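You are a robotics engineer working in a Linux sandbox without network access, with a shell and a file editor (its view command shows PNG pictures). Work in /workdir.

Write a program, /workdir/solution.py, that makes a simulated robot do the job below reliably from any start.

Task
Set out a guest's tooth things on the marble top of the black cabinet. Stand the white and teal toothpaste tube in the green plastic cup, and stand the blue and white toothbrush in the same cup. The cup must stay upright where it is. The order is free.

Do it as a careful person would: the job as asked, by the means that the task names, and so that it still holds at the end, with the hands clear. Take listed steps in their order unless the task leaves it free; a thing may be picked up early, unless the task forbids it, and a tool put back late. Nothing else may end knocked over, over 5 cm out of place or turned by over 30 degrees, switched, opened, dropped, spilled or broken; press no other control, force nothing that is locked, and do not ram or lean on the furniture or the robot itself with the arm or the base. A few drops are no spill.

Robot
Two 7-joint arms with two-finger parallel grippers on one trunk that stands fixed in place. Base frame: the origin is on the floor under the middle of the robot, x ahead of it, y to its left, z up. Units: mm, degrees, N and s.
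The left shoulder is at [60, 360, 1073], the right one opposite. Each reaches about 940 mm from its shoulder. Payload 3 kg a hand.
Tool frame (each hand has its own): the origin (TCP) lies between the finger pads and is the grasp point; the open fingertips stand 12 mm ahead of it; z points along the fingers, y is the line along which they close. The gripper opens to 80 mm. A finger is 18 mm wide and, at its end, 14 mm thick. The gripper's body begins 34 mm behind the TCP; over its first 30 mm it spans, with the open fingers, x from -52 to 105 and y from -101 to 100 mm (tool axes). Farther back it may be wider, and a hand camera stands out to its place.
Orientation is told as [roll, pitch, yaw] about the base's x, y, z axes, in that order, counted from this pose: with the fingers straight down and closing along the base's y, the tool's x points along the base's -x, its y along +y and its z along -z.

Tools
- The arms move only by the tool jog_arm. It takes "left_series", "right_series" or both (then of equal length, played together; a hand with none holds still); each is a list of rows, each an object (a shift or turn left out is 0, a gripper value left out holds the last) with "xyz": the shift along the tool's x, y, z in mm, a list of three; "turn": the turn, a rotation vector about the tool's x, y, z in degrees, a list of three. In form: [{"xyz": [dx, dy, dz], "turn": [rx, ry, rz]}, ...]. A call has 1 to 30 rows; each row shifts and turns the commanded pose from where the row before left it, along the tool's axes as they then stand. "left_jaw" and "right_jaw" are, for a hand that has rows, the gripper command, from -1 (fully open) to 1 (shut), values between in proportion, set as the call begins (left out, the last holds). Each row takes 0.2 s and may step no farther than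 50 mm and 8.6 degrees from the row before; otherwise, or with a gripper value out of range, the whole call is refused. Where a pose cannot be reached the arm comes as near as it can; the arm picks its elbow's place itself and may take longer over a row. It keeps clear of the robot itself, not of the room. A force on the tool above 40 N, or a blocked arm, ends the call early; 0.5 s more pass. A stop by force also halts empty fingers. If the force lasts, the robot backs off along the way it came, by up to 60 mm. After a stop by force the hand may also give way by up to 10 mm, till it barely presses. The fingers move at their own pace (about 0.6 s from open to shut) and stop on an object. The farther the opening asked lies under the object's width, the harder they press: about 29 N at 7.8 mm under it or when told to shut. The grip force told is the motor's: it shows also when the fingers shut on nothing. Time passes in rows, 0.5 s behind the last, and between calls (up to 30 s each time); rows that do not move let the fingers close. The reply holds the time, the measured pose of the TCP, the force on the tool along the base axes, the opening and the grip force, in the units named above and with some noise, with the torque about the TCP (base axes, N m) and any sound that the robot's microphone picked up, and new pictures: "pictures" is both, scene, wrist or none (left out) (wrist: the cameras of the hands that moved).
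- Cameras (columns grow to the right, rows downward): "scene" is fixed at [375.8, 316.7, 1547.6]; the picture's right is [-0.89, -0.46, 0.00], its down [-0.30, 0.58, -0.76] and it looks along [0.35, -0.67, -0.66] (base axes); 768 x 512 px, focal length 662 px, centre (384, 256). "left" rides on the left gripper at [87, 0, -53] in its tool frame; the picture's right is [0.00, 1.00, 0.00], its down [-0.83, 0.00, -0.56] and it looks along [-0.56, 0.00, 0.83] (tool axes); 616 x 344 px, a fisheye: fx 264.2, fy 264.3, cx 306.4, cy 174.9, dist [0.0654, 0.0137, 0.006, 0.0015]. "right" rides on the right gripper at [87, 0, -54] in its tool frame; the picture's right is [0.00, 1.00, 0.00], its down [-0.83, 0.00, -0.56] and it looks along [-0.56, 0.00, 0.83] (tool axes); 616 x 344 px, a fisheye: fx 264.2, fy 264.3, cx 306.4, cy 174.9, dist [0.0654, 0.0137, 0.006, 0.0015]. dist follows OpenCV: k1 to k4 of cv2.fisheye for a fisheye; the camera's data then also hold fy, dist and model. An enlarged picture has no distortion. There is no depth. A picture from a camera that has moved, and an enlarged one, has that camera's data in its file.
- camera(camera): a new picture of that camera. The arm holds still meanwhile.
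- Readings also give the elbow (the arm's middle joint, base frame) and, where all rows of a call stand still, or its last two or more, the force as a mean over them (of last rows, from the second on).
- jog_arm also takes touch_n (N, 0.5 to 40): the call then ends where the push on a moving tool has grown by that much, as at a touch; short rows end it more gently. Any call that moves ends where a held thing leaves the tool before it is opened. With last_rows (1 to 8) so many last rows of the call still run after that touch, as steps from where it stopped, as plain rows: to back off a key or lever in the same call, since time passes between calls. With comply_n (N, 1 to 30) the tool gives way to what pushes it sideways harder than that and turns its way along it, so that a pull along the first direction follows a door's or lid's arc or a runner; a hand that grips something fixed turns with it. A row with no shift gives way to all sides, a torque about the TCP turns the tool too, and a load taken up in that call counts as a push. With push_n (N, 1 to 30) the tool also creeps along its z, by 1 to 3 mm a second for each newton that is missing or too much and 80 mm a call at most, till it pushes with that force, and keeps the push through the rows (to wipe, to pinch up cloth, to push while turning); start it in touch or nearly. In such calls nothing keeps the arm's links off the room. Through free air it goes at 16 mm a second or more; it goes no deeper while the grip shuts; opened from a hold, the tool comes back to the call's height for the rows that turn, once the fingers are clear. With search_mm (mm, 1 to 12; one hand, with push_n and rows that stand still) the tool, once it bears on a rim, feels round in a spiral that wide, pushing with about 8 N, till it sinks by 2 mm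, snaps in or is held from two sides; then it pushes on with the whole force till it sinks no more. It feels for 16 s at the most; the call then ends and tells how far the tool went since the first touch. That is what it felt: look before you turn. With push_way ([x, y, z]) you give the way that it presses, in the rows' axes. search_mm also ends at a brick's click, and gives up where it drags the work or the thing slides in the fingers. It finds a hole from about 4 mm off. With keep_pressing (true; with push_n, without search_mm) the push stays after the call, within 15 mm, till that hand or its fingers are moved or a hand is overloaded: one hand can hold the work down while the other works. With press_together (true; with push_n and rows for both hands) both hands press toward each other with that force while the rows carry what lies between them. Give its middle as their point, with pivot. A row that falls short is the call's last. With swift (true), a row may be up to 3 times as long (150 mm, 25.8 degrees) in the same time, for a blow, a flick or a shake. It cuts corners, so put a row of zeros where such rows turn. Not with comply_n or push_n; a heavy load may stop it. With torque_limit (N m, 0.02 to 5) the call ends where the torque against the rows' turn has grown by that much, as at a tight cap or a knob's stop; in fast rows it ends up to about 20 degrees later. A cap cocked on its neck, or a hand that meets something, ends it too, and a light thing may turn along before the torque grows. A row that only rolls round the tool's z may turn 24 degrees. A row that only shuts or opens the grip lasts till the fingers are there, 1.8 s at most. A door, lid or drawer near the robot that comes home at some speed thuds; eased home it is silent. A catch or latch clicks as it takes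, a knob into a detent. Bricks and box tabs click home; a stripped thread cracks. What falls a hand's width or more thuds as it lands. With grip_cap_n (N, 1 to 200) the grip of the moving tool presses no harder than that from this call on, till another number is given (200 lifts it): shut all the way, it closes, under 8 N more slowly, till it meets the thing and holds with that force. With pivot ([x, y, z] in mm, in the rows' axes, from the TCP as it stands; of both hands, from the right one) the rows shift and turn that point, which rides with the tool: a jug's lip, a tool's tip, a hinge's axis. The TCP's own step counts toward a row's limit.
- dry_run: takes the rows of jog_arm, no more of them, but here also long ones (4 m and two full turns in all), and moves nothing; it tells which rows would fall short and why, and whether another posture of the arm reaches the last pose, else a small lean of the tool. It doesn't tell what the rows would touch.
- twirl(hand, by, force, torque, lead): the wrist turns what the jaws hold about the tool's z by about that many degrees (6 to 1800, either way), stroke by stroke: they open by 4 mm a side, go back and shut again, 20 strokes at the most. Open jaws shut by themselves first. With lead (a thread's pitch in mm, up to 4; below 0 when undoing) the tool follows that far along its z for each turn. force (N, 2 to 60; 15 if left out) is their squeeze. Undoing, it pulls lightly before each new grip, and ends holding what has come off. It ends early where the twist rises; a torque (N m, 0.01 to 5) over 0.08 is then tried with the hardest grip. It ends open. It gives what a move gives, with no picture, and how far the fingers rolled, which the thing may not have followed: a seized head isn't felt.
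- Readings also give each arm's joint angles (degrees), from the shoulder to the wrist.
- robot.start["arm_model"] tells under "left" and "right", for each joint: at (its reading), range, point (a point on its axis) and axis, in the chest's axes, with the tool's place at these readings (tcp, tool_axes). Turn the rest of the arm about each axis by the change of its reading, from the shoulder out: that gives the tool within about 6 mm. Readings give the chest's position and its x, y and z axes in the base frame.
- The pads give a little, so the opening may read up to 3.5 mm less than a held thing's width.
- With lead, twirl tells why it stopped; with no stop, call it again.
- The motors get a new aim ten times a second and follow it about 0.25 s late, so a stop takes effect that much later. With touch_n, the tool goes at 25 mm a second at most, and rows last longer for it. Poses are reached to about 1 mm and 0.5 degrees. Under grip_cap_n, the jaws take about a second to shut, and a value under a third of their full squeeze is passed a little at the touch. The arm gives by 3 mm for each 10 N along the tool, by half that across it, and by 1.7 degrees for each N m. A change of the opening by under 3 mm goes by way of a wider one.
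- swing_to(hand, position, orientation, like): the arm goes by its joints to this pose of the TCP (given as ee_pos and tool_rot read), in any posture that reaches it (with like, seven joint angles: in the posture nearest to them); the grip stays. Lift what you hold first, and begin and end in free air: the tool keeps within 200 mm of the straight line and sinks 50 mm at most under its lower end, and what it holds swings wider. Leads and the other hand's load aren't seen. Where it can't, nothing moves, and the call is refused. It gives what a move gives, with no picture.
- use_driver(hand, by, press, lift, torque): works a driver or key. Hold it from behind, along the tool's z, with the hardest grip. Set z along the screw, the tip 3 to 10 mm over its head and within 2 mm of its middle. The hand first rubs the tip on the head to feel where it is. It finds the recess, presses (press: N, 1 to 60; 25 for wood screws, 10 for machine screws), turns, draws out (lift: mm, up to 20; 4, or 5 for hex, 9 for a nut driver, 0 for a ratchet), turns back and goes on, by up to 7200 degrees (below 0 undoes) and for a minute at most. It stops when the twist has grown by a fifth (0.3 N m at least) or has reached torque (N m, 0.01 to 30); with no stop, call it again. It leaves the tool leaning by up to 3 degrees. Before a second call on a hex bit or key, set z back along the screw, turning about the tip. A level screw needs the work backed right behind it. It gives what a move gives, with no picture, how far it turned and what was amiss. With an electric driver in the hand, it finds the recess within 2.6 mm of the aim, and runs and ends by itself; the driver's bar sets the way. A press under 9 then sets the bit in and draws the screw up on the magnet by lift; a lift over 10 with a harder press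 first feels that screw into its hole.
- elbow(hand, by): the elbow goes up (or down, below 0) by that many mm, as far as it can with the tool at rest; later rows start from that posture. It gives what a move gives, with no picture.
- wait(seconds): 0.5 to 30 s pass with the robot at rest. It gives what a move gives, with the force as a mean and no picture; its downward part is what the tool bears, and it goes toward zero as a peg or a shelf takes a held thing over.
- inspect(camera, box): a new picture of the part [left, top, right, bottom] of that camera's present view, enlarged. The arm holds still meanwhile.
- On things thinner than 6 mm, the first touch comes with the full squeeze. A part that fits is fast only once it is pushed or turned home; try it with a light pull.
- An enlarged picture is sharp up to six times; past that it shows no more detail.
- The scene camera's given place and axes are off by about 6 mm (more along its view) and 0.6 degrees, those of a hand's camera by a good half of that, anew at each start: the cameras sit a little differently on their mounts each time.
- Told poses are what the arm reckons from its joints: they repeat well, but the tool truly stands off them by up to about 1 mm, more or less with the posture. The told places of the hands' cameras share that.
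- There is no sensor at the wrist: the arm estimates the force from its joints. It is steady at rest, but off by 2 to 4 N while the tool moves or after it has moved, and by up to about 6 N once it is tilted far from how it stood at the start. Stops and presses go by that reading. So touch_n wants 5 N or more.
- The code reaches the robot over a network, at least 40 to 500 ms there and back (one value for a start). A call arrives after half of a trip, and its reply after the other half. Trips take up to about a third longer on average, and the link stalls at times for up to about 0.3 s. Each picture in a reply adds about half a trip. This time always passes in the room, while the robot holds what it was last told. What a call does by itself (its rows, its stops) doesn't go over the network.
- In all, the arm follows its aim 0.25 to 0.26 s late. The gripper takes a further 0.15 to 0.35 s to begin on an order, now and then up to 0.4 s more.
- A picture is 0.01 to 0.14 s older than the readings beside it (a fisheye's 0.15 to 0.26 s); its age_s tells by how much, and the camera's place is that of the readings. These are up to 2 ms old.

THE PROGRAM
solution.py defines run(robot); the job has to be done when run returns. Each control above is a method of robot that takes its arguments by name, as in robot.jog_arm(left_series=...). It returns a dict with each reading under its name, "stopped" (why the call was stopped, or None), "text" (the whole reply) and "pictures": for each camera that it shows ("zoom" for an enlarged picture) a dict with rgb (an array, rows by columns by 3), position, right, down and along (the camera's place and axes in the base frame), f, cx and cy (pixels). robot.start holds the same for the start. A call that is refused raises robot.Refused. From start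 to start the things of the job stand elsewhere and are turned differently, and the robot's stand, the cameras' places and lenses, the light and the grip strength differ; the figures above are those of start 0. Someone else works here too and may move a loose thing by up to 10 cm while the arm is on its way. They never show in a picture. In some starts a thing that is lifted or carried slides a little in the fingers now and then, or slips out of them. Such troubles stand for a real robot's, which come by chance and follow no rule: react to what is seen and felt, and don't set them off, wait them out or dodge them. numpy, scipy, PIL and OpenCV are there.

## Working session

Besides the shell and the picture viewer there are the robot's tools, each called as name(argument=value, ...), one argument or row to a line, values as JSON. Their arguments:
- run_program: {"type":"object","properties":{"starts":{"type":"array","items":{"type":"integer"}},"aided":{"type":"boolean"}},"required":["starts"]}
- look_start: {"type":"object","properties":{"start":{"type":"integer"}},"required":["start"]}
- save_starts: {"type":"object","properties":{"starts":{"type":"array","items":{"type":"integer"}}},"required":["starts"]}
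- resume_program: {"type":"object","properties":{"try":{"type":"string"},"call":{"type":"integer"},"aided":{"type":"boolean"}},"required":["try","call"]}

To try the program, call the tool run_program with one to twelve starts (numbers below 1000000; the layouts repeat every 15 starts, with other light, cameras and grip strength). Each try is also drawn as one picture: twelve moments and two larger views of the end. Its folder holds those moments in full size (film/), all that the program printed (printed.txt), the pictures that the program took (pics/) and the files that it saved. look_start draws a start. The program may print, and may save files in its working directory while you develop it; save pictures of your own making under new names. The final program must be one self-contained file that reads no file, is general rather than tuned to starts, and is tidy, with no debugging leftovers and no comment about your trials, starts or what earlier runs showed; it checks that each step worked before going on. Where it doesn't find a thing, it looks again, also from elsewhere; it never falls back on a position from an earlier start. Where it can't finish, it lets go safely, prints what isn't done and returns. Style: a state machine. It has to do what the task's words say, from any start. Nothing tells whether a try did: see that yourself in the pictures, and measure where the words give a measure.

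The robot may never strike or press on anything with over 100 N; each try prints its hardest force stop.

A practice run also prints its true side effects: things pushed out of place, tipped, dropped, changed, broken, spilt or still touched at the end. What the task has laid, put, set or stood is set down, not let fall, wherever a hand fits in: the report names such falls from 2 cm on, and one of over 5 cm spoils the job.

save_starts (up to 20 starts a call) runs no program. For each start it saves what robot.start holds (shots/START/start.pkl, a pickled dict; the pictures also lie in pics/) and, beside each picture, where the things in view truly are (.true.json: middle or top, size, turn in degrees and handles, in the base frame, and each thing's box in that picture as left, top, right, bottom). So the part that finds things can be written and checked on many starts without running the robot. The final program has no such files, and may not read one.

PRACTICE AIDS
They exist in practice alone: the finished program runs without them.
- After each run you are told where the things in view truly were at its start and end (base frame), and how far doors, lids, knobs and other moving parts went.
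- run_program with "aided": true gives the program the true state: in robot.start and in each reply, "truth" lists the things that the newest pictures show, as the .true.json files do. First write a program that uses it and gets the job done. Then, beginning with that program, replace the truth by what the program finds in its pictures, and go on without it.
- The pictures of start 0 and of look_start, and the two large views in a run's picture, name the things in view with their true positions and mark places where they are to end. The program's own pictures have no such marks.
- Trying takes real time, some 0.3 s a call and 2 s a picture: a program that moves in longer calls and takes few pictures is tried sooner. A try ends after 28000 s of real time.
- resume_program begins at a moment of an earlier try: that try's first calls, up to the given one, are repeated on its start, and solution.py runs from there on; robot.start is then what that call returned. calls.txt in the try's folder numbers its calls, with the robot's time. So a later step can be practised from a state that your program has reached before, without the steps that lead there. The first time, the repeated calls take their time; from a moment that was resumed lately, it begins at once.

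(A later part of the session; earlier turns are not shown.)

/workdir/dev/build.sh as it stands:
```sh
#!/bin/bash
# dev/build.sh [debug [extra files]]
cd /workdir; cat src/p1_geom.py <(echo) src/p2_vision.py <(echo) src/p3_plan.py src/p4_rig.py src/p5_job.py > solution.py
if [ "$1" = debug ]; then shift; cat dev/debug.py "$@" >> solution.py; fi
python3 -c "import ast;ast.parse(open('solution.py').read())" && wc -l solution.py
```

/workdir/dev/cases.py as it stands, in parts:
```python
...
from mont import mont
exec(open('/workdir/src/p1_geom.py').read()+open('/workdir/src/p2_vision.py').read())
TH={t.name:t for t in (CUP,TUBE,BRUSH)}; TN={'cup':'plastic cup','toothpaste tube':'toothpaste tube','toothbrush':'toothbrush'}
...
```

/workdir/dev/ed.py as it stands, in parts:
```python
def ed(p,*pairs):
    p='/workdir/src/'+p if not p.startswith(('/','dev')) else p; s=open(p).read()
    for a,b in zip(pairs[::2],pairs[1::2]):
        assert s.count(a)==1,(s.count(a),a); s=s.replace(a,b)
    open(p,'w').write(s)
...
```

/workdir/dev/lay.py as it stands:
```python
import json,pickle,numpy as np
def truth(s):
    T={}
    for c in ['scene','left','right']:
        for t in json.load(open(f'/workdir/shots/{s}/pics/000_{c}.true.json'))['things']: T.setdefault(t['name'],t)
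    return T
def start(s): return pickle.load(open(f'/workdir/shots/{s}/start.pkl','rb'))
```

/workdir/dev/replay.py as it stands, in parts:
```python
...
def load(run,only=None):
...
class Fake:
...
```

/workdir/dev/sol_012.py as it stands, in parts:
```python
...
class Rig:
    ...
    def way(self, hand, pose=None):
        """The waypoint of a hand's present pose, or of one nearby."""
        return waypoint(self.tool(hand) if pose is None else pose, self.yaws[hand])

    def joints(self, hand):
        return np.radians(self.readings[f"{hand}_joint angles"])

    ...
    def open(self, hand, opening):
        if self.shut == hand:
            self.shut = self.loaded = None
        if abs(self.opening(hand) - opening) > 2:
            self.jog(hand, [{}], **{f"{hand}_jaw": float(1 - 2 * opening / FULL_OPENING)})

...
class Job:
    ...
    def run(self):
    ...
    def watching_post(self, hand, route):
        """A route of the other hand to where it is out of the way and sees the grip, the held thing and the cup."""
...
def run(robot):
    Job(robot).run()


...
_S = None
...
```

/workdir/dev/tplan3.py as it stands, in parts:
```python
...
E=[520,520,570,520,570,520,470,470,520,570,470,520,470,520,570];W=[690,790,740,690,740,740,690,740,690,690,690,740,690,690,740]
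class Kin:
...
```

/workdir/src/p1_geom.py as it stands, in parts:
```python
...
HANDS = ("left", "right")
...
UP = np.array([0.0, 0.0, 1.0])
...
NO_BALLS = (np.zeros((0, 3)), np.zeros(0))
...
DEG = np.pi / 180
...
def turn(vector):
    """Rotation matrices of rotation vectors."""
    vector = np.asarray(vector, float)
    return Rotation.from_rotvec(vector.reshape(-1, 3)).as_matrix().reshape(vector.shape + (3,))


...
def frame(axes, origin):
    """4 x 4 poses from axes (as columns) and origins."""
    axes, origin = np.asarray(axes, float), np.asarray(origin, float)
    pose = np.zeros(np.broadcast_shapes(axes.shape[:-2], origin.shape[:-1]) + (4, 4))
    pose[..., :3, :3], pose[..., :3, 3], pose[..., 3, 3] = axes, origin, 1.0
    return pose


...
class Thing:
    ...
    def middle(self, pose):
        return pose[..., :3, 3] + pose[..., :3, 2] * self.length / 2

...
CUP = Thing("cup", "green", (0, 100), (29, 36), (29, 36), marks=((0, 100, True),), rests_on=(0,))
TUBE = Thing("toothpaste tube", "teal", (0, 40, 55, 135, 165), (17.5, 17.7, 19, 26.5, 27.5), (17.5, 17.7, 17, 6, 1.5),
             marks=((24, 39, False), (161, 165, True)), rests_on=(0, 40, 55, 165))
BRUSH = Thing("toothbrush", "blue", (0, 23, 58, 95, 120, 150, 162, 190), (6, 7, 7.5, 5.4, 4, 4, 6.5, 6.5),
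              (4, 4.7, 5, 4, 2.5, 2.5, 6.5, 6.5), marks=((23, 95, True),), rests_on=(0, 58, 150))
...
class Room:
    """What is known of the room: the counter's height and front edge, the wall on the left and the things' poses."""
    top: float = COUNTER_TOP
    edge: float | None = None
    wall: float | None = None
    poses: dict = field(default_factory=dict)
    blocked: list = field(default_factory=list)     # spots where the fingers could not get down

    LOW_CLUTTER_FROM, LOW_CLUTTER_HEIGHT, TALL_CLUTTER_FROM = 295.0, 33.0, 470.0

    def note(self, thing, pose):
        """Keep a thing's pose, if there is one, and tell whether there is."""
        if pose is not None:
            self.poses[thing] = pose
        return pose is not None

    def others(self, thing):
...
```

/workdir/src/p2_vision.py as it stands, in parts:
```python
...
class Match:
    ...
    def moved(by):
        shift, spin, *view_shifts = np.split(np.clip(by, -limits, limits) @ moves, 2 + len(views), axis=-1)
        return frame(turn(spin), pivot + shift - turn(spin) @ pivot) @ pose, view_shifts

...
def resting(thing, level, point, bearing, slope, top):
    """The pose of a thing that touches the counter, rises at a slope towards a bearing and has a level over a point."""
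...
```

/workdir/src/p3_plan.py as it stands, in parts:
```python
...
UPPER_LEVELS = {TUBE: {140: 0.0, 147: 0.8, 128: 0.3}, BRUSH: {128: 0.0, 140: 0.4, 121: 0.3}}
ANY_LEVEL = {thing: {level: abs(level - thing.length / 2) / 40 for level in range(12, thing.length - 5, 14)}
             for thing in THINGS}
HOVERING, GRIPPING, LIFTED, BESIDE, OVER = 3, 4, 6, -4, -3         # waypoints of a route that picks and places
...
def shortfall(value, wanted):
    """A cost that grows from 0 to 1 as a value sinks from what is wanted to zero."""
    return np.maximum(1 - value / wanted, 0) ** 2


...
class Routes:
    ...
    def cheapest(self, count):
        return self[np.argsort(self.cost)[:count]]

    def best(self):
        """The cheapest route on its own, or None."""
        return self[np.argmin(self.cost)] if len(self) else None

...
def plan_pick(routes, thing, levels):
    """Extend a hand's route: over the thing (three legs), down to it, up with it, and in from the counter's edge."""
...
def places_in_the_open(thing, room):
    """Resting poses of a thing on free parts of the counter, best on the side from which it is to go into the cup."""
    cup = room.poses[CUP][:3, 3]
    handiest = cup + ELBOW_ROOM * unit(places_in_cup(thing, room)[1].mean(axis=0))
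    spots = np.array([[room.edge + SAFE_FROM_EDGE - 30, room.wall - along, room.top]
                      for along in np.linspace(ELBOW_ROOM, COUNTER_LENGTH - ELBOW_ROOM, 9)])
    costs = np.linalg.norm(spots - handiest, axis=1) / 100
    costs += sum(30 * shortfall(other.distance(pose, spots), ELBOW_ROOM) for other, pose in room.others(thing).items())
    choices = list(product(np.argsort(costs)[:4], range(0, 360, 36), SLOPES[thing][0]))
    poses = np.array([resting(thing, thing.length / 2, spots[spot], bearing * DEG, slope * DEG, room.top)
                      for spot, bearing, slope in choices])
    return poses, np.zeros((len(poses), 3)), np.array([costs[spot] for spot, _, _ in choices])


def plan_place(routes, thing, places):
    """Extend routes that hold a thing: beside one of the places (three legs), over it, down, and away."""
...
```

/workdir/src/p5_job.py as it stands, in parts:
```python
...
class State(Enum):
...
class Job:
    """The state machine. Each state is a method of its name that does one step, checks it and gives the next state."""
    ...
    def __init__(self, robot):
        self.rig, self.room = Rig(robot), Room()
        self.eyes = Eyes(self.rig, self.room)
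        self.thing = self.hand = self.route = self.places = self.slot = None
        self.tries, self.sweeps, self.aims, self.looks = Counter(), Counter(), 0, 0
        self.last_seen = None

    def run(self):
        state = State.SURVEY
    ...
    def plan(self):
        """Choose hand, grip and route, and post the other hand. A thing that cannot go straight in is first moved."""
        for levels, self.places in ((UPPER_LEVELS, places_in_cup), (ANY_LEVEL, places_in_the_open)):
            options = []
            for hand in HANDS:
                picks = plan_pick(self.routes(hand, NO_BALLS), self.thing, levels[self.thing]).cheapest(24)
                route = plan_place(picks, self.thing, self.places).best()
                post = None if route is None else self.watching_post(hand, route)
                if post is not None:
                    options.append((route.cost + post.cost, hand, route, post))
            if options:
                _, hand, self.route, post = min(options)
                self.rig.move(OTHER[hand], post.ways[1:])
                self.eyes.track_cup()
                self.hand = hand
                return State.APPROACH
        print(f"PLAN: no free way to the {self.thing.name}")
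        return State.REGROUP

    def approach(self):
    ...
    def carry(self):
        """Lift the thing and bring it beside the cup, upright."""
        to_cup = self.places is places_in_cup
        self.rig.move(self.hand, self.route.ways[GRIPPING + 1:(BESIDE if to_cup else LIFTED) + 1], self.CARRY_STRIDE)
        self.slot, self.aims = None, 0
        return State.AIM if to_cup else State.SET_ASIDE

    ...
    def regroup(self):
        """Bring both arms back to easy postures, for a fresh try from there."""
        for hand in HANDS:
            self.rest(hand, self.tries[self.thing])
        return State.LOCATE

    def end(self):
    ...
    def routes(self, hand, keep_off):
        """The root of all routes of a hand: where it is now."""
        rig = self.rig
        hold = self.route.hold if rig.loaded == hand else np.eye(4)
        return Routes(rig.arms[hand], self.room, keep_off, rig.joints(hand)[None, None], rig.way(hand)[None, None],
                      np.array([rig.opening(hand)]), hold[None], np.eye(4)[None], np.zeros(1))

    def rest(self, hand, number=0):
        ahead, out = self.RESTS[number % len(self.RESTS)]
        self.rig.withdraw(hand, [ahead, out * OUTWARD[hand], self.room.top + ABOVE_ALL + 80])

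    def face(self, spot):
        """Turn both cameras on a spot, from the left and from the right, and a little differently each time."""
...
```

```bash
cd /workdir && awk '/^CARRY: the fingers/{c++} c>=1' runs/012_start212/printed.txt | head -90 | cut -c1-200
```

```text
CARRY: the fingers are empty
RECOVER  #79 t=103.7 cpu=16
    #80 left [822.4, 195.2, 1053.3] o 15.9 g 0.0 F [1.4, 3.3, -1.2]  
    true ([833.0, -47.0, 910.0], 18.0, 0) ([832.0, -52.0, 946.0], -15.0, 0) ([817.0, 207.0, 880.0], -8.0, 17)
CHECK  #82 t=107.7 cpu=16
    #87 identify 1v [0.95 0.95 0.17] cup [833.7 -47.1 910. ] yaw 147 slope 90.0 | err [ 0.7 -0.1  0. ] tyaw 18.0 ttilt 0
    #87 identify 1v [0.92 0.91] cup [833.9 -46.9 910. ] yaw 147 slope 90.0 | err [0.9 0.1 0. ] tyaw 18.0 ttilt 0
    #89 fit q 0.76 [-0.18, 0.45] n [24, 24] moved 1.0 toothpaste tube [831.5 -53.1 950.2] yaw -15 slope 89.6 | err [-0.5 -1.1  4.2] tyaw -15.0 ttilt 0
    #89 fit q 0.75 [-0.16, 0.46] n [24, 24] moved 0.5 toothpaste tube [832.  -53.1 950.2] yaw 164 slope 89.4 | err [-0.  -1.1  4.2] tyaw -15.0 ttilt 0
    KF cup [833.9 -47.4 910. ] yaw 147 slope 90.0 | err [ 0.9 -0.4  0. ] tyaw 18.0 ttilt 0 in cup: ['toothpaste tube']
SEARCH  #89 t=114.3 cpu=17
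    #93 identify 1v [0.78/0.58@0 0.76/0.03@0 0.83/0.56@10 0.79/0.04@47 0.80/0.03@-10 0.75/0.03@-0] toothbrush [813.7 224.9 865. ] yaw -4 slope 0.0 | err [ -3.3  17.9 -15. ] tyaw -8.0 ttilt 17
    #94 identify 1v [0.88/0.12@0 0.81/0.02@0 0.83/0.12@-7 0.84/0.17@16 0.80/0.04@-18 0.82/0.02@7] toothbrush [818.5 228.2 865. ] yaw 7 slope 0.0 | err [  1.5  21.2 -15. ] tyaw -8.0 ttilt 17
    #95 identify 1v [] toothbrush None | true [817.0, 207.0, 880.0] yaw -8.0 tilt 17
CHECK  #95 t=114.3 cpu=18
    #99 identify 1v [0.92 0.92] cup [833.8 -47.9 910. ] yaw 128 slope 90.0 | err [ 0.8 -0.9  0. ] tyaw 18.0 ttilt 0
    #99 identify 1v [0.95 0.96 0.40] cup [833.7 -46.6 910. ] yaw -146 slope 90.0 | err [0.7 0.4 0. ] tyaw 18.0 ttilt 0
    #101 fit q 0.92 [0.45, -0.02] n [24, 24] moved 1.1 toothpaste tube [831.8 -52.  950.2] yaw -14 slope 89.6 | err [-0.2  0.   4.2] tyaw -15.0 ttilt 0
    #101 fit q 0.92 [0.45, -0.02] n [24, 24] moved 1.1 toothpaste tube [831.8 -52.  950.2] yaw -14 slope 89.6 | err [-0.2  0.   4.2] tyaw -15.0 ttilt 0
    KF cup [833.9 -47.4 910. ] yaw 147 slope 90.0 | err [ 0.9 -0.4  0. ] tyaw 18.0 ttilt 0 in cup: ['toothpaste tube']
LOCATE  #101 t=121.1 cpu=19
    #105 identify 2v [0.81/0.68@9 0.81/0.68@10 0.73/0.40@0 0.74/0.05@0 0.73/0.38@0 0.75/0.05@0] toothbrush [820.5 206.8 880.5] yaw -8 slope 9.5 | err [ 3.5 -0.2  0.5] tyaw -8.0 ttilt 17
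PLAN  #105 t=126.3 cpu=20
    #108 identify 1v [0.96 0.96] cup [834.2 -46.2 910. ] yaw 147 slope 90.0 | err [1.2 0.8 0. ] tyaw 18.0 ttilt 0
    #108 identify 1v [0.94 0.94 0.16] cup [833.3 -47.3 910. ] yaw 147 slope 90.0 | err [ 0.3 -0.3  0. ] tyaw 18.0 ttilt 0
    left places_in_cup cost 27.0 width 8.0 level 140 grip [ -1. -10.  -8.] place [-90.   0. -90.] watch [-305.   -0.  319.]
APPROACH  #108 t=131.7 cpu=23
    #109 left [708.8, 292.5, 1111.6] o 38.4 g 0.1 F [1.5, 1.0, 0.3]  
    #112 fit q 0.88 [0.92, 0.61] n [48, 80] moved 2.9 toothbrush [817.6 206.6 880.5] yaw -8 slope 9.5 | err [ 0.6 -0.4  0.5] tyaw -8.0 ttilt 17
GRIP  #113 t=136.9 cpu=23
    #116 fit q 0.85 [0.84, 0.47] n [56, 80] moved 3.2 toothbrush [814.5 207.4 880.5] yaw -8 slope 9.5 | err [-2.5  0.4  0.5] tyaw -8.0 ttilt 17
    #117 left [861.7, 200.5, 887.1] o 7.8 g 31.4 F [-0.5, 2.1, 0.1]  
CARRY  #117 t=141.9 cpu=23
    true ([833.0, -47.0, 910.0], 18.0, 0) ([832.0, -52.0, 946.0], -15.0, 0) ([850.0, 23.0, 1074.0], 93.0, 111)
AIM  #118 t=147.9 cpu=23
    #120 fit q 0.78 [0.82, 0.74] n [80, 80] moved 3.1 toothbrush [ 850.5   23.3 1076.2] yaw 0 slope 66.8 | err [0.5 0.3 2.2] tyaw 93.0 ttilt 110
    #121 identify 1v [0.94 0.94 0.15] cup [832.9 -47.1 910. ] yaw 147 slope 90.0 | err [-0.1 -0.1  0. ] tyaw 18.0 ttilt 0
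AIM: the toothbrush does not go into the cup as it is held
    KF cup [833.7 -47.3 910. ] yaw 147 slope 90.0 | err [ 0.7 -0.3  0. ] tyaw 18.0 ttilt 0 in cup: ['toothpaste tube']
SET_ASIDE  #121 t=147.9 cpu=24
    #124 left [740.2, 203.5, 874.2] o 8.1 g 31.2 F [-0.6, -1.3, 0.3] stopped in row 7 (left hand): the force on the tool changed by as much as was asked; the c 
RELEASE  #124 t=157.8 cpu=24
    #125 left [740.2, 203.5, 874.2] o 24.0 g 0.0 F [-0.8, -1.0, 0.7]  
    true ([833.0, -47.0, 910.0], 18.0, 0) ([832.0, -52.0, 946.0], -15.0, 0) ([725.0, 251.0, 868.0], -73.0, 11)
CHECK  #127 t=164.7 cpu=24
    #132 identify 1v [0.92 0.92] cup [833.8 -48.5 910. ] yaw 127 slope 90.0 | err [ 0.8 -1.5  0. ] tyaw 18.0 ttilt 0
    #132 identify 1v [0.91 0.91] cup [834.2 -47.4 910. ] yaw 147 slope 90.0 | err [ 1.2 -0.4  0. ] tyaw 18.0 ttilt 0
    #134 fit q 0.93 [0.15, 0.35] n [24, 24] moved 0.5 toothpaste tube [831.8 -52.9 950.2] yaw -14 slope 90.0 | err [-0.2 -0.9  4.2] tyaw -15.0 ttilt 0
    #134 fit q 0.93 [0.15, 0.35] n [24, 24] moved 0.5 toothpaste tube [831.8 -52.9 950.2] yaw -14 slope 90.0 | err [-0.2 -0.9  4.2] tyaw -15.0 ttilt 0
    KF cup [833.9 -47.8 910. ] yaw 147 slope 90.0 | err [ 0.9 -0.8  0. ] tyaw 18.0 ttilt 0 in cup: ['toothpaste tube']
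LOCATE  #134 t=172.2 cpu=25
    #138 identify 2v [0.79/0.04@0 0.79/0.04@0 0.84/0.85@0 0.84/0.85@0 0.80/0.04@8 0.82/0.64@7] toothbrush [726.  249.5 865. ] yaw -73 slope 0.0 | err [ 1.  -1.5 -3. ] tyaw -73.0 ttilt 11
PLAN  #138 t=177.8 cpu=26
    #141 identify 1v [0.94 0.94] cup [833.6 -47.6 910. ] yaw 119 slope 90.0 | err [ 0.6 -0.6  0. ] tyaw 18.0 ttilt 0
    #141 identify 1v [0.97 0.97 0.04] cup [830.6 -45.6 910. ] yaw 147 slope 90.0 | err [-2.4  1.4  0. ] tyaw 18.0 ttilt 0
    left places_in_the_open cost 2.1 width 10.7 level 96 grip [  0.  -0. -73.] place [  0.  -0. -72.] watch [-501.  132.  339.]
APPROACH  #141 t=185.1 cpu=29
    #142 left [657.1, 320.7, 1127.2] o 41.1 g 0.1 F [0.0, 1.9, -0.3]  
    #145 fit q 0.86 [0.84, 0.51] n [80, 80] moved 1.3 toothbrush [725.6 248.3 865. ] yaw -72 slope 0.0 | err [ 0.6 -2.7 -3. ] tyaw -73.0 ttilt 11
GRIP  #146 t=190.2 cpu=29
    #148 left [726.4, 247.6, 872.0] o 41.1 g 0.1 F [0.0, 2.1, 0.3] stopped in row 11 (left hand): the force on the tool changed by as much as was asked; the  
    #150 fit q 0.87 [0.81, 0.54] n [80, 40] moved 0.2 toothbrush [725.7 248.4 865. ] yaw -73 slope 0.0 | err [ 0.7 -2.6 -3. ] tyaw -73.0 ttilt 11
    #151 left [726.4, 247.6, 872.0] o 10.8 g 30.7 F [-0.2, 1.8, 0.1]  
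CARRY  #151 t=197.8 cpu=29
    true ([833.0, -47.0, 910.0], 18.0, 0) ([832.0, -52.0, 946.0], -15.0, 0) ([754.0, 252.0, 914.0], -73.0, 11)
SET_ASIDE  #152 t=199.0 cpu=29
    #155 left [727.0, 246.2, 871.8] o 10.8 g 30.6 F [-0.5, 1.1, 0.0] stopped in row 12 (left hand): the force on the tool changed by as much as was asked; the  
RELEASE  #155 t=205.5 cpu=29
    #156 left [727.0, 246.3, 871.9] o 26.7 g 0.2 F [-0.9, 1.8, -0.1]  
    true ([833.0, -47.0, 910.0], 18.0, 0) ([832.0, -52.0, 946.0], -15.0, 0) ([725.0, 250.0, 868.0], -72.0, 11)
CHECK  #158 t=211.1 cpu=29
    #163 identify 1v [0.95 0.95 0.20] cup [833.5 -47.  910. ] yaw 147 slope 90.0 | err [0.5 0.  0. ] tyaw 18.0 ttilt 0
    #163 identify 1v [0.91 0.91] cup [834.5 -46.4 910. ] yaw 147 slope 90.0 | err [1.5 0.6 0. ] tyaw 18.0 ttilt 0
    #165 fit q 0.91 [-0.06, 0.59] n [24, 24] moved 0.4 toothpaste tube [832.  -52.1 950.2] yaw -14 slope 89.8 | err [-0.  -0.1  4.2] tyaw -15.0 ttilt 0
    #165 fit q 0.91 [-0.06, 0.59] n [24, 24] moved 0.4 toothpaste tube [832.  -52.1 950.2] yaw -14 slope 89.8 | err [-0.  -0.1  4.2] tyaw -15.0 ttilt 0
    KF cup [834.  -46.7 910. ] yaw 147 slope 90.0 | err [1.  0.3 0. ] tyaw 18.0 ttilt 0 in cup: ['toothpaste tube']
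LOCATE  #165 t=218.9 cpu=30
    #169 identify 2v [0.83/0.87@0 0.80/0.03@0 0.80/0.03@0 0.83/0.87@0 0.82/0.61@36 0.77/0.07@12] toothbrush [726.7 248.7 865. ] yaw -72 slope 0.0 | err [ 1.7 -1.3 -3. ] tyaw -72.0 ttilt 11
PLAN  #169 t=224.1 cpu=31
    #172 identify 1v [0.88 0.87] cup [834.1 -46.8 910. ] yaw 147 slope 90.0 | err [1.1 0.2 0. ] tyaw 18.0 ttilt 0
    #172 identify 1v [0.97 0.97 0.02] cup [831.1 -46.  910. ] yaw 166 slope 90.0 | err [-1.9  1.   0. ] tyaw 18.0 ttilt 0
    left places_in_the_open cost 2.3 width 10.7 level 96 grip [  0.  -0. -72.] place [  0.  -0. -72.] watch [-501.  134.  340.]
APPROACH  #172 t=232.3 cpu=34
    #173 left [631.4, 274.4, 1123.8] o 41.1 g 0.0 F [-0.3, 2.4, -0.2]  
    #176 fit q 0.86 [0.84, 0.62] n [80, 80] moved 1.5 toothbrush [726.3 247.3 865. ] yaw -72 slope 0.0 | err [ 1.3 -2.7 -3. ] tyaw -72.0 ttilt 11
GRIP  #177 t=238.3 cpu=34
    #179 left [726.3, 246.0, 871.9] o 41.1 g 0.1 F [-0.2, 1.8, -1.1] stopped in row 12 (left hand): the force on the tool changed by as much as was asked; the  
    #181 fit q 0.87 [0.81, 0.61] n [80, 48] moved 0.1 toothbrush [726.4 247.2 865. ] yaw -72 slope 0.0 | err [ 1.4 -2.8 -3. ] tyaw -72.0 ttilt 11
    #182 left [726.4, 246.3, 871.9] o 10.8 g 30.3 F [-0.5, 2.2, -1.8]  
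CARRY  #182 t=246.2 cpu=35
```

```bash
cd /workdir && cat dev/tplan3.py; cat dev/replay.py
```

```text
"""kinematic Monte Carlo of face/plan/let_go with random dropped poses: tplan3.py SEED N"""
import sys,time,io,contextlib; sys.path.insert(0,'/workdir/dev')
from lay import *
exec(''.join(open(f'/workdir/src/{f}.py').read() for f in 'p1_geom p2_vision p3_plan p4_rig p5_job'.split()))
E=[520,520,570,520,570,520,470,470,520,570,470,520,470,520,570];W=[690,790,740,690,740,740,690,740,690,690,690,740,690,690,740]
class Kin:
    class Refused(Exception): pass
    def __init__(s,st):
        s.start=st; s.arms={h:Arm(st,h) for h in HANDS}; s.j={h:s.arms[h].at.copy() for h in HANDS}; s.o=dict.fromkeys(HANDS,80.); s.swings=0
    def tool(s,h): return s.arms[h].forward(s.j[h][None])[0][0]
    def rep(s):
        r={'stopped':None}
        for h in HANDS:
            T=s.tool(h); r.update({f'{h}_ee_pos':T[:3,3],f'{h}_tool_rot':Rotation.from_matrix(T[:3,:3]@FINGERS_DOWN).as_euler('xyz',degrees=True),f'{h}_joint angles':np.degrees(s.j[h]),f'{h}_opening':s.o[h]})
        return r
    def jog_arm(s,**k):
        h='left' if 'left_series' in k else 'right'; T=s.tool(h)
        if h+'_jaw' in k: s.o[h]=40*(1-k[h+'_jaw'])
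        for r in k[h+'_series']:
            T=T@frame(turn(np.radians(r.get('turn',[0,0,0]))),r.get('xyz',[0,0,0])); j=s.arms[h].step(s.j[h][None],T[None])[0]
            if j[3]>26*DEG and np.abs(j-s.j[h]).max()<.9: s.j[h]=j
        return s.rep()
    def swing_to(s,hand,position,orientation,like):
        j=np.radians(like)[None]; s.swings+=1
        for _ in range(10): j=s.arms[hand].step(j,frame(FINGERS_DOWN,position)[None])
        s.j[hand]=j[0]; return s.rep()
Eyes.track_cup=lambda s:True
import warnings; warnings.simplefilter('ignore')
def layout(rng,s,room):
    T=truth(s); t=T['toothpaste tube']['centre'];b=T['toothbrush']['centre'];c=T['beaker']['top']
    j=lambda p,r: np.r_[np.array(p[:2])+rng.uniform(-r,r,2),0]
    while True:
        u,v=rng.uniform(0,1,2); A=lambda:rng.uniform(-np.pi,np.pi)
        P={CUP:resting(CUP,0,j(c,30),0.,90*DEG,860),BRUSH:resting(BRUSH,95,j(np.array(b)*(1-u)+u*np.array(c),130),A(),0,860),
           TUBE:resting(TUBE,82,j(np.array(t)*(1-v)+v*np.array(c),130),A(),rng.choice([-8,-8,90])*DEG,860)}; ok=True
        for a in P:
            o=a.outline(P[a]); ok&=a.middle(P[a])[0]>room.edge+25 and o[:,0].max()<room.edge+400 and o[:,1].max()<room.wall-10
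            for b_ in P:
                if b_ is not a and b_ is not CUP: ok&=(a.distance(P[a],carried(P[b_],b_.balls()[:,:3]))-b_.balls()[:,3]).min()>2
        if ok: return P
if __name__=='__main__':
  for k in range(int(sys.argv[1]),int(sys.argv[2])):
    rng=np.random.default_rng(k); s=k%15; R=Kin(start(s)); J=Job(R); room=J.room; room.edge,room.wall=E[s],W[s]; room.poses.update(layout(rng,s,room))
    for h in HANDS: J.rest(h)
    out=f'{k} cup {room.poses[CUP][:2,3].round()} e{room.edge}'; t0=time.time()
    for th in THINGS:
        J.thing=th; p=room.poses[th]; out+=f" | {th.name[-5:]} {th.middle(p).round()} {np.degrees(np.arctan2(p[1,2],p[0,2])):.0f}:"
        for n in range(4):
            J.tries[th]+=1
            try:
              with contextlib.redirect_stdout(io.StringIO()):
                J.face(room.poses[CUP][:3,3]+80*UP); J.face(th.middle(room.poses[th])); st=J.plan()
                if st is State.REGROUP: out+=' NONE'; J.regroup(); continue
                out+=f" {J.hand[0]}{'' if J.places is places_in_cup else '-open'}{J.route.cost:.0f}"
                J.rig.move(J.hand,J.route.ways[1:-1]); room.poses[th]=J.route.goal; J.let_go()
                if J.places is places_in_cup: break
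            except Setback as e: out+=f' [{e}]'
        else: out+=' FAILED'; room.poses[th]=places_in_cup(th,room)[0][np.argmin(places_in_cup(th,room)[2])]
    print(out,f'swings {R.swings-2} {time.time()-t0:.0f}s',flush=True)
"""replay.py RUNDIR : rerun solution.py (debug build) against the logged replies; importable: load(run) -> log with rgb"""
import sys,pickle,glob,cv2,numpy as np
def load(run,only=None):
    run=glob.glob(f'/workdir/runs/{run}*')[0] if not run.startswith('/') else run
    L=pickle.load(open(run+'/log.pkl','rb'))
    F=sorted((f for f in glob.glob(run+'/pics/*.png') if '/000_' not in f),key=lambda f:int(f.split('/')[-1].split('_')[0]))
    assert len(F)==sum(len(r['pictures']) for n,k,r in L[1:]),(len(F),sum(len(r['pictures']) for n,k,r in L[1:]))
    F=iter(F)
    for i,(n,k,r) in enumerate(L):
        for c,p in r['pictures'].items():
            p['file']=next(F) if i else f'{run}/pics/000_{c}.png'
            if only is None or i in only: p['rgb']=cv2.imread(p['file'])[...,::-1].copy()
    return L
class Fake:
    replay=True
    class Refused(Exception): pass
    def __init__(s,L): s.L=L; s.i=0; s.start=L[0][2]
    def __getattr__(s,name):
        def call(**k):
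            s.i+=1
            if s.i>=len(s.L) or s.L[s.i][0]!=name: print('DIVERGED at',s.i,name); raise SystemExit
            return s.L[s.i][2]
        return call
if __name__=='__main__':
    L=load(sys.argv[1]); exec(open('/workdir/solution.py').read()); run(Fake(L))
```

```bash
cd /workdir && cat > dev/p212.py <<'EOF'
import sys; sys.path.insert(0,'/workdir/dev')
sys.argv=['x']
from tplan3 import *
s=2
R=Kin(start(s)); J=Job(R); room=J.room; room.edge,room.wall=E[s],W[s]
room.poses[CUP]=resting(CUP,0,np.array([833.,-47,0]),0.,90*DEG,860)
room.poses[TUBE]=frame(turn(-14*DEG*UP),[832,-53,866])
J.thing=BRUSH; J.places=places_in_cup
for x,y in ((726,248),(730,400)):
  for yaw in range(-180,180,30):
    room.poses[BRUSH]=resting(BRUSH,95,np.array([x,y,0.]),yaw*DEG,0,860)
    for h in HANDS: J.rest(h)
    J.looks=0
    J.face(room.poses[CUP][:3,3]+80*UP); J.face(BRUSH.middle(room.poses[BRUSH]))
    out=f'{x} {y} {yaw}:'
    for hand in HANDS:
        t=time.time()
        picks=plan_pick(J.routes(hand,NO_BALLS),BRUSH,UPPER_LEVELS[BRUSH])
        a=plan_place(picks.cheapest(24),BRUSH,places_in_cup); t1=time.time()-t
        b=plan_place(picks,BRUSH,places_in_cup)
        out+=f' | {hand} picks {len(picks)} top24 {len(a)} {a.cost.min(initial=99):.1f} ({t1:.1f}s) all {len(b)} {b.cost.min(initial=99):.1f} ({time.time()-t-t1:.1f}s)'
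        if len(b): r=b.best(); out+=f" grip {np.degrees(r.ways[GRIPPING,3:]).round()} place {np.degrees(r.ways[OVER,3:]).round()}"
    print(out,flush=True)
EOF
timeout 550 python3 dev/p212.py
```

```text
726 248 -180: | left picks 180 top24 92 8.5 (0.6s) all 504 8.5 (3.2s) grip [   0.   -0. -180.] place [-87. -23. -75.] | right picks 0 top24 0 99.0 (0.0s) all 0 99.0 (0.0s)
726 248 -150: | left picks 180 top24 88 8.3 (0.5s) all 504 8.3 (2.6s) grip [   0.   -0. -150.] place [-87. -23. -75.] | right picks 6 top24 0 99.0 (0.1s) all 0 99.0 (0.1s)
726 248 -120: | left picks 180 top24 90 8.1 (0.5s) all 507 8.1 (2.8s) grip [   0.   -0. -120.] place [-87. -23. -75.] | right picks 5 top24 0 99.0 (0.1s) all 0 99.0 (0.1s)
726 248 -90: | left picks 162 top24 86 8.0 (0.4s) all 450 8.0 (2.1s) grip [  0.  -0. -90.] place [-87. -23. -75.] | right picks 0 top24 0 99.0 (0.0s) all 0 99.0 (0.0s)
726 248 -60: | left picks 96 top24 83 7.8 (0.4s) all 212 7.8 (0.8s) grip [  0.  -0. -60.] place [-87. -23. -75.] | right picks 0 top24 0 99.0 (0.0s) all 0 99.0 (0.0s)
726 248 -30: | left picks 145 top24 74 8.0 (0.4s) all 326 8.0 (1.6s) grip [  0.  -0. -30.] place [-87. -23. -75.] | right picks 0 top24 0 99.0 (0.0s) all 0 99.0 (0.0s)
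726 248 0: | left picks 148 top24 79 8.1 (0.4s) all 310 8.1 (1.7s) grip [ 0. -0.  0.] place [-87. -23. -75.] | right picks 0 top24 0 99.0 (0.0s) all 0 99.0 (0.0s)
726 248 30: | left picks 160 top24 82 8.3 (0.4s) all 366 8.3 (2.0s) grip [ 0. -0. 30.] place [-87. -23. -75.] | right picks 0 top24 0 99.0 (0.0s) all 0 99.0 (0.0s)
726 248 60: | left picks 180 top24 89 8.7 (0.5s) all 492 8.7 (2.5s) grip [ 0. -0. 60.] place [-87. -23. -75.] | right picks 0 top24 0 99.0 (0.0s) all 0 99.0 (0.0s)
726 248 90: | left picks 180 top24 98 9.3 (0.5s) all 505 9.3 (2.9s) grip [ 0. -0. 90.] place [-87. -23. -75.] | right picks 0 top24 0 99.0 (0.0s) all 0 99.0 (0.0s)
726 248 120: | left picks 114 top24 92 9.6 (0.6s) all 345 9.6 (1.8s) grip [  0.  -0. -60.] place [-87. -23. 105.] | right picks 0 top24 0 99.0 (0.0s) all 0 99.0 (0.0s)
726 248 150: | left picks 159 top24 92 9.4 (0.5s) all 426 9.4 (2.4s) grip [  0.  -0. -30.] place [-87. -23. 105.] | right picks 0 top24 0 99.0 (0.0s) all 0 99.0 (0.0s)
730 400 -180: | left picks 180 top24 92 8.5 (0.6s) all 504 8.5 (3.2s) grip [   0.   -0. -180.] place [-87. -23. -75.] | right picks 0 top24 0 99.0 (0.0s) all 0 99.0 (0.0s)
730 400 -150: | left picks 180 top24 92 8.3 (0.6s) all 504 8.3 (3.0s) grip [   0.   -0. -150.] place [-87. -23. -75.] | right picks 0 top24 0 99.0 (0.0s) all 0 99.0 (0.0s)
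730 400 -120: | left picks 180 top24 94 8.1 (0.5s) all 504 8.1 (3.0s) grip [   0.   -0. -120.] place [-87. -23. -75.] | right picks 0 top24 0 99.0 (0.0s) all 0 99.0 (0.0s)
730 400 -90: | left picks 180 top24 90 8.0 (0.5s) all 504 8.0 (2.7s) grip [  0.  -0. -90.] place [-87. -23. -75.] | right picks 0 top24 0 99.0 (0.0s) all 0 99.0 (0.0s)
730 400 -60: | left picks 135 top24 86 7.8 (0.5s) all 313 7.8 (1.5s) grip [  0.  -0. -60.] place [-87. -23. -75.] | right picks 0 top24 0 99.0 (0.0s) all 0 99.0 (0.0s)
730 400 -30: | left picks 97 top24 78 7.9 (0.4s) all 211 7.9 (1.0s) grip [  0.  -0. -30.] place [-87. -23. -75.] | right picks 0 top24 0 99.0 (0.0s) all 0 99.0 (0.0s)
730 400 0: | left picks 148 top24 84 8.0 (0.4s) all 327 8.0 (1.8s) grip [ 0. -0.  0.] place [-87. -23. -75.] | right picks 0 top24 0 99.0 (0.0s) all 0 99.0 (0.0s)
730 400 30: | left picks 160 top24 83 8.2 (0.5s) all 366 8.2 (2.1s) grip [ 0. -0. 30.] place [-87. -23. -75.] | right picks 0 top24 0 99.0 (0.0s) all 0 99.0 (0.0s)
730 400 60: | left picks 180 top24 90 8.5 (0.5s) all 471 8.5 (2.7s) grip [ 0. -0. 60.] place [-87. -23. -75.] | right picks 0 top24 0 99.0 (0.0s) all 0 99.0 (0.0s)
730 400 90: | left picks 180 top24 92 8.8 (0.6s) all 500 8.8 (3.0s) grip [ 0. -0. 90.] place [-87. -23. -75.] | right picks 0 top24 0 99.0 (0.0s) all 0 99.0 (0.0s)
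730 400 120: | left picks 144 top24 92 9.7 (0.6s) all 484 9.7 (2.6s) grip [  0.  -0. -60.] place [-87. -23. 105.] | right picks 0 top24 0 99.0 (0.0s) all 0 99.0 (0.0s)
730 400 150: | left picks 99 top24 92 9.4 (0.6s) all 264 9.4 (1.6s) grip [  0.  -0. -30.] place [-87. -23. 105.] | right picks 0 top24 0 99.0 (0.0s) all 0 99.0 (0.0s)
```

```bash
cd /workdir && cat > dev/r212.py <<'EOF'
import sys,io,contextlib,pickle; sys.path.insert(0,'/workdir/dev')
from replay import *
L=load('012_start212',only=range(0,175))
exec(open('/workdir/dev/sol_012.py').read())
_plan=Job.plan
def plan(self):
    n=len(_S.log)-1
    if self.thing is BRUSH:
        with contextlib.redirect_stdout(sys.stderr):
            print('PLAN at',n,'cup',self.room.poses[CUP][:3,3].round(1),'tube',self.room.poses[TUBE][:3,3].round(1),self.room.poses[TUBE][:3,2].round(3),'blocked',self.room.blocked)
            self.places=places_in_cup
            for hand in HANDS:
                print('  ',hand,'joints',np.degrees(self.rig.joints(hand)).round(),'way',self.rig.way(hand).round(1))
                picks=plan_pick(self.routes(hand,NO_BALLS),BRUSH,UPPER_LEVELS[BRUSH])
                a=plan_place(picks.cheapest(24),BRUSH,places_in_cup)
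                print('   picks',len(picks),'routes',len(a))
                seen=set()
                for i in np.argsort(a.cost):
                    r=a[i]; key=tuple(np.degrees(r.ways[OVER,3:]).round())
                    if key in seen: continue
                    seen.add(key); p=self.watching_post(hand,r)
                    print('     ',round(r.cost,1),'grip',np.degrees(r.ways[GRIPPING,3:]).round(),'place',key,'post',None if p is None else round(p.cost,1))
                    if len(seen)>4: break
    if n>160: raise SystemExit
    return _plan(self)
Job.plan=plan
with contextlib.redirect_stdout(io.StringIO()): run(Fake(L))
EOF
timeout 550 python3 dev/r212.py 2>&1 | sed 's/np.float64//g'
```

```text
PLAN at 66 cup [834.2 -47.  860. ] tube [832.  -52.1 867.7] [-0.002  0.006  1.   ] blocked []
   left joints [ -8. -17. -10. 135.   7.  49. -37.] way [ 5.383e+02  4.998e+02  1.113e+03 -1.000e-01 -3.000e-01 -3.000e-01]
   picks 180 routes 72
      10.5 grip [ 0. -0. 78.] place ((-87.0), (-23.0), (-75.0)) post 4.1
      11.7 grip [-10.   2.  78.] place ((-77.0), (-21.0), (-75.0)) post 4.1
      11.9 grip [   0.   -0. -102.] place ((-87.0), (-23.0), (105.0)) post 4.1
      14.3 grip [10. -2. 78.] place ((-97.0), (-26.0), (-75.0)) post 4.2
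      21.3 grip [ 0. -0. 78.] place ((-90.0), (-0.0), (-90.0)) post 4.0
   right joints [ 38.  36.  12.  65.   6.  58. -31.] way [ 5.9690e+02  2.3380e+02  1.1399e+03  4.0000e-01 -1.0000e-01  1.3000e+00]
   picks 0 routes 0
PLAN at 105 cup [833.9 -47.4 860. ] tube [831.7 -52.5 867.7] [0.    0.007 1.   ] blocked []
   left joints [-16.  10.  22. 105.   4.  51. -26.] way [ 7.0890e+02  2.9170e+02  1.1117e+03 -1.0000e-01 -2.0000e-01 -5.0000e-01]
   picks 114 routes 3
      27.0 grip [ -1. -10.  -8.] place ((-90.0), (0.0), (-90.0)) post 3.1
   right joints [34. 34.  2. 58.  1. 72. -9.] way [ 6.8500e+02  9.4200e+01  1.1778e+03  2.0000e-01 -2.0000e-01  8.0000e-01]
   picks 0 routes 0
PLAN at 138 cup [833.9 -47.8 860. ] tube [831.8 -52.9 867.7] [0.    0.001 1.   ] blocked []
   left joints [-71.  59. 103. 105. -55.  83.  -7.] way [ 6.5680e+02  3.2030e+02  1.1274e+03 -1.0000e-01 -1.0000e-01 -8.0000e-01]
   picks 90 routes 0
   right joints [42. 26.  0. 83.  1. 51. -4.] way [ 6.217e+02  1.456e+02  1.106e+03  2.000e-01 -2.000e-01  8.000e-01]
   picks 0 routes 0
PLAN at 169 cup [834.  -46.7 860. ] tube [832.3 -52.1 867.7] [-0.004 -0.     1.   ] blocked []
   left joints [-72.  51. 103. 112. -54.  77.  28.] way [ 6.3160e+02  2.7410e+02  1.1238e+03 -0.0000e+00 -2.0000e-01 -3.0000e-01]
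   picks 90 routes 0
   right joints [ 33.  22.  -4.  81.  19.  63. -52.] way [ 6.7070e+02  3.3300e+01  1.1562e+03  4.0000e-01 -1.0000e-01  1.3000e+00]
   picks 0 routes 0
```

```bash
cd /workdir && cat > /tmp/e.py <<'EOF'
import sys; sys.path.insert(0,'/workdir/dev')
from ed import *
ed('/workdir/src/p1_geom.py',
'''    blocked: list = field(default_factory=list)     # spots where the fingers could not get down
''','''    blocked: list = field(default_factory=list)     # spots where the fingers could not get down
    awkward: list = field(default_factory=list)     # outlines of things that had no way into the cup from there
''')
ed('/workdir/src/p3_plan.py',
'''    return poses, np.zeros((len(poses), 3)), np.array([costs[spot] for spot, _, _ in choices])
''','''    costs = np.array([costs[spot] for spot, _, _ in choices])
    for outline in room.awkward:
        costs += 10 * shortfall(np.linalg.norm(thing.outline(poses) - outline, axis=2).mean(axis=1), 120)
    return poses, np.zeros((len(poses), 3)), costs
''')
ed('/workdir/src/p5_job.py',
'''        self.last_seen = None

    def run''','''        self.last_seen, self.rested = None, True

    def run''',
'''        """Choose hand, grip and route, and post the other hand. A thing that cannot go straight in is first moved."""
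        for levels, self.places in ((UPPER_LEVELS, places_in_cup), (ANY_LEVEL, places_in_the_open)):
''','''        """Choose hand, grip and route, and post the other hand.

        A thing that cannot go straight into the cup, even from the arms' easy postures, is first moved into the open.
        """
        for levels, self.places in [(UPPER_LEVELS, places_in_cup)] + [(ANY_LEVEL, places_in_the_open)] * self.rested:
''',
'''                return State.APPROACH
        print(f"PLAN''','''                return State.APPROACH
            if self.rested and self.places is places_in_cup:
                self.room.awkward.append(self.thing.outline(self.room.poses[self.thing]))
        print(f"PLAN''',
'''        to_cup = self.places is places_in_cup
''','''        to_cup, self.rested = self.places is places_in_cup, False
''',
'''            self.rest(hand, self.tries[self.thing])
''','''            self.rest(hand, self.tries[self.thing])
        self.rested = True
''')
EOF
cat dev/ed.py; python3 /tmp/e.py && sed -i 's/J.rig.move(J.hand,J.route.ways\[1:-1\]);/J.rested=False; J.rig.move(J.hand,J.route.ways[1:-1]);/; s/for n in range(4):/for n in range(6):/' dev/tplan3.py && dev/build.sh debug
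(timeout 500 python3 dev/tplan3.py 200 220 > /tmp/mc_a.txt 2>&1 &  timeout 500 python3 dev/tplan3.py 220 240 > /tmp/mc_b.txt 2>&1; wait); cat /tmp/mc_a.txt /tmp/mc_b.txt | grep -E "open|NONE|FAIL|Error|\[the" | cut -c1-190; cat /tmp/mc_?.txt | wc -l
```

```text
def ed(p,*pairs):
    p='/workdir/src/'+p if not p.startswith(('/','dev')) else p; s=open(p).read()
    for a,b in zip(pairs[::2],pairs[1::2]):
        assert s.count(a)==1,(s.count(a),a); s=s.replace(a,b)
    open(p,'w').write(s)
def between(p,a,b,new):
    p='/workdir/src/'+p if not p.startswith(('/','dev')) else p; s=open(p).read(); assert s.count(a)==1,(s.count(a),a); i=s.index(a); j=s.index(b,i+1) if b else len(s)
    open(p,'w').write(s[:i]+new+s[j:])
1544 solution.py
200 cup [779. -74.] e520 |  tube [ 723. -304.  873.] -47: r7 | brush [783.  19. 865.] 10: NONE l-open7 l5 swings 2 13s
204 cup [ 624. -115.] e570 |  tube [ 847. -479.  873.] -4: r-open4 r7 | brush [641. 253. 865.] -117: l6 swings 0 11s
205 cup [ 741. -173.] e470 |  tube [ 541. -258.  873.] 168: l11 | brush [ 686. -232.  865.] -13: NONE r-open3 r5 swings 2 13s
206 cup [ 694. -221.] e520 |  tube [ 711. -341.  942.] 30: r1 | brush [ 749. -130.  865.] 22: NONE r-open3 l6 swings 3 15s
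210 cup [ 690. -225.] e520 |  tube [ 815. -319.  942.] -98: r1 | brush [ 817. -226.  865.] -55: NONE r-open7 l6 swings 2 10s
215 cup [837. -34.] e520 |  tube [ 682. -338.  873.] -60: r10 | brush [ 802. -150.  865.] -16: NONE l-open7 r7 swings 2 12s
217 cup [792. -63.] e470 |  tube [ 633. -138.  942.] 36: r3 | brush [820.  94. 865.] 68: NONE NONE NONE NONE NONE NONE FAILED swings 12 10s
218 cup [ 835. -127.] e520 |  tube [ 634. -127.  873.] -27: r10 | brush [ 724. -196.  865.] -105: NONE r-open5 l9 swings 2 12s
220 cup [ 711. -137.] e470 |  tube [733. -83. 873.] 1: r-open27 l5 | brush [695.  73. 865.] -98: l4 swings 0 13s
223 cup [ 591. -168.] e520 |  tube [ 753. -400.  873.] -77: r-open5 r10 | brush [ 736. -153.  865.] 68: r7 swings 0 12s
225 cup [ 736. -240.] e520 |  tube [ 812. -400.  942.] 153: r1 | brush [751. -62. 865.] -36: NONE l-open2 l5 swings 2 17s
226 cup [597.   2.] e520 |  tube [ 571. -365.  873.] 82: r7 | brush [572.  81. 865.] 9: NONE l-open6 l5 swings 2 15s
238 cup [ 577. -169.] e520 |  tube [ 635. -257.  873.] -172: r-open6 NONE r-open5 r7 | brush [ 716. -116.  865.] 83: r8 swings 3 21s
40
```

```bash
cd /workdir && cp solution.py dev/sol_013.py && cat > dev/brief.sh <<'EOF'
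#!/bin/bash
# one line per try: setbacks in order, and the last word
for d in /workdir/runs/$1*; do echo "$(basename $d | sed 's/.*start//'): $(grep -E "^[A-Z_]+:|^Done|^Not|Trace|Error|in_the_open" $d/printed.txt | sed -E 's/the toothbrush/B/; s/the toothpaste tube/T/; s/.*in_the_open.*/open/; s/^Done.*/Done/; s/the fingers are empty/empty/; s/ is not between the fingers/ gone/; s/ is no longer where it was/ moved/' | cut -c1-60 | tr '\n' '|')"; done
EOF
chmod +x dev/brief.sh
```

```text
(no output)
```

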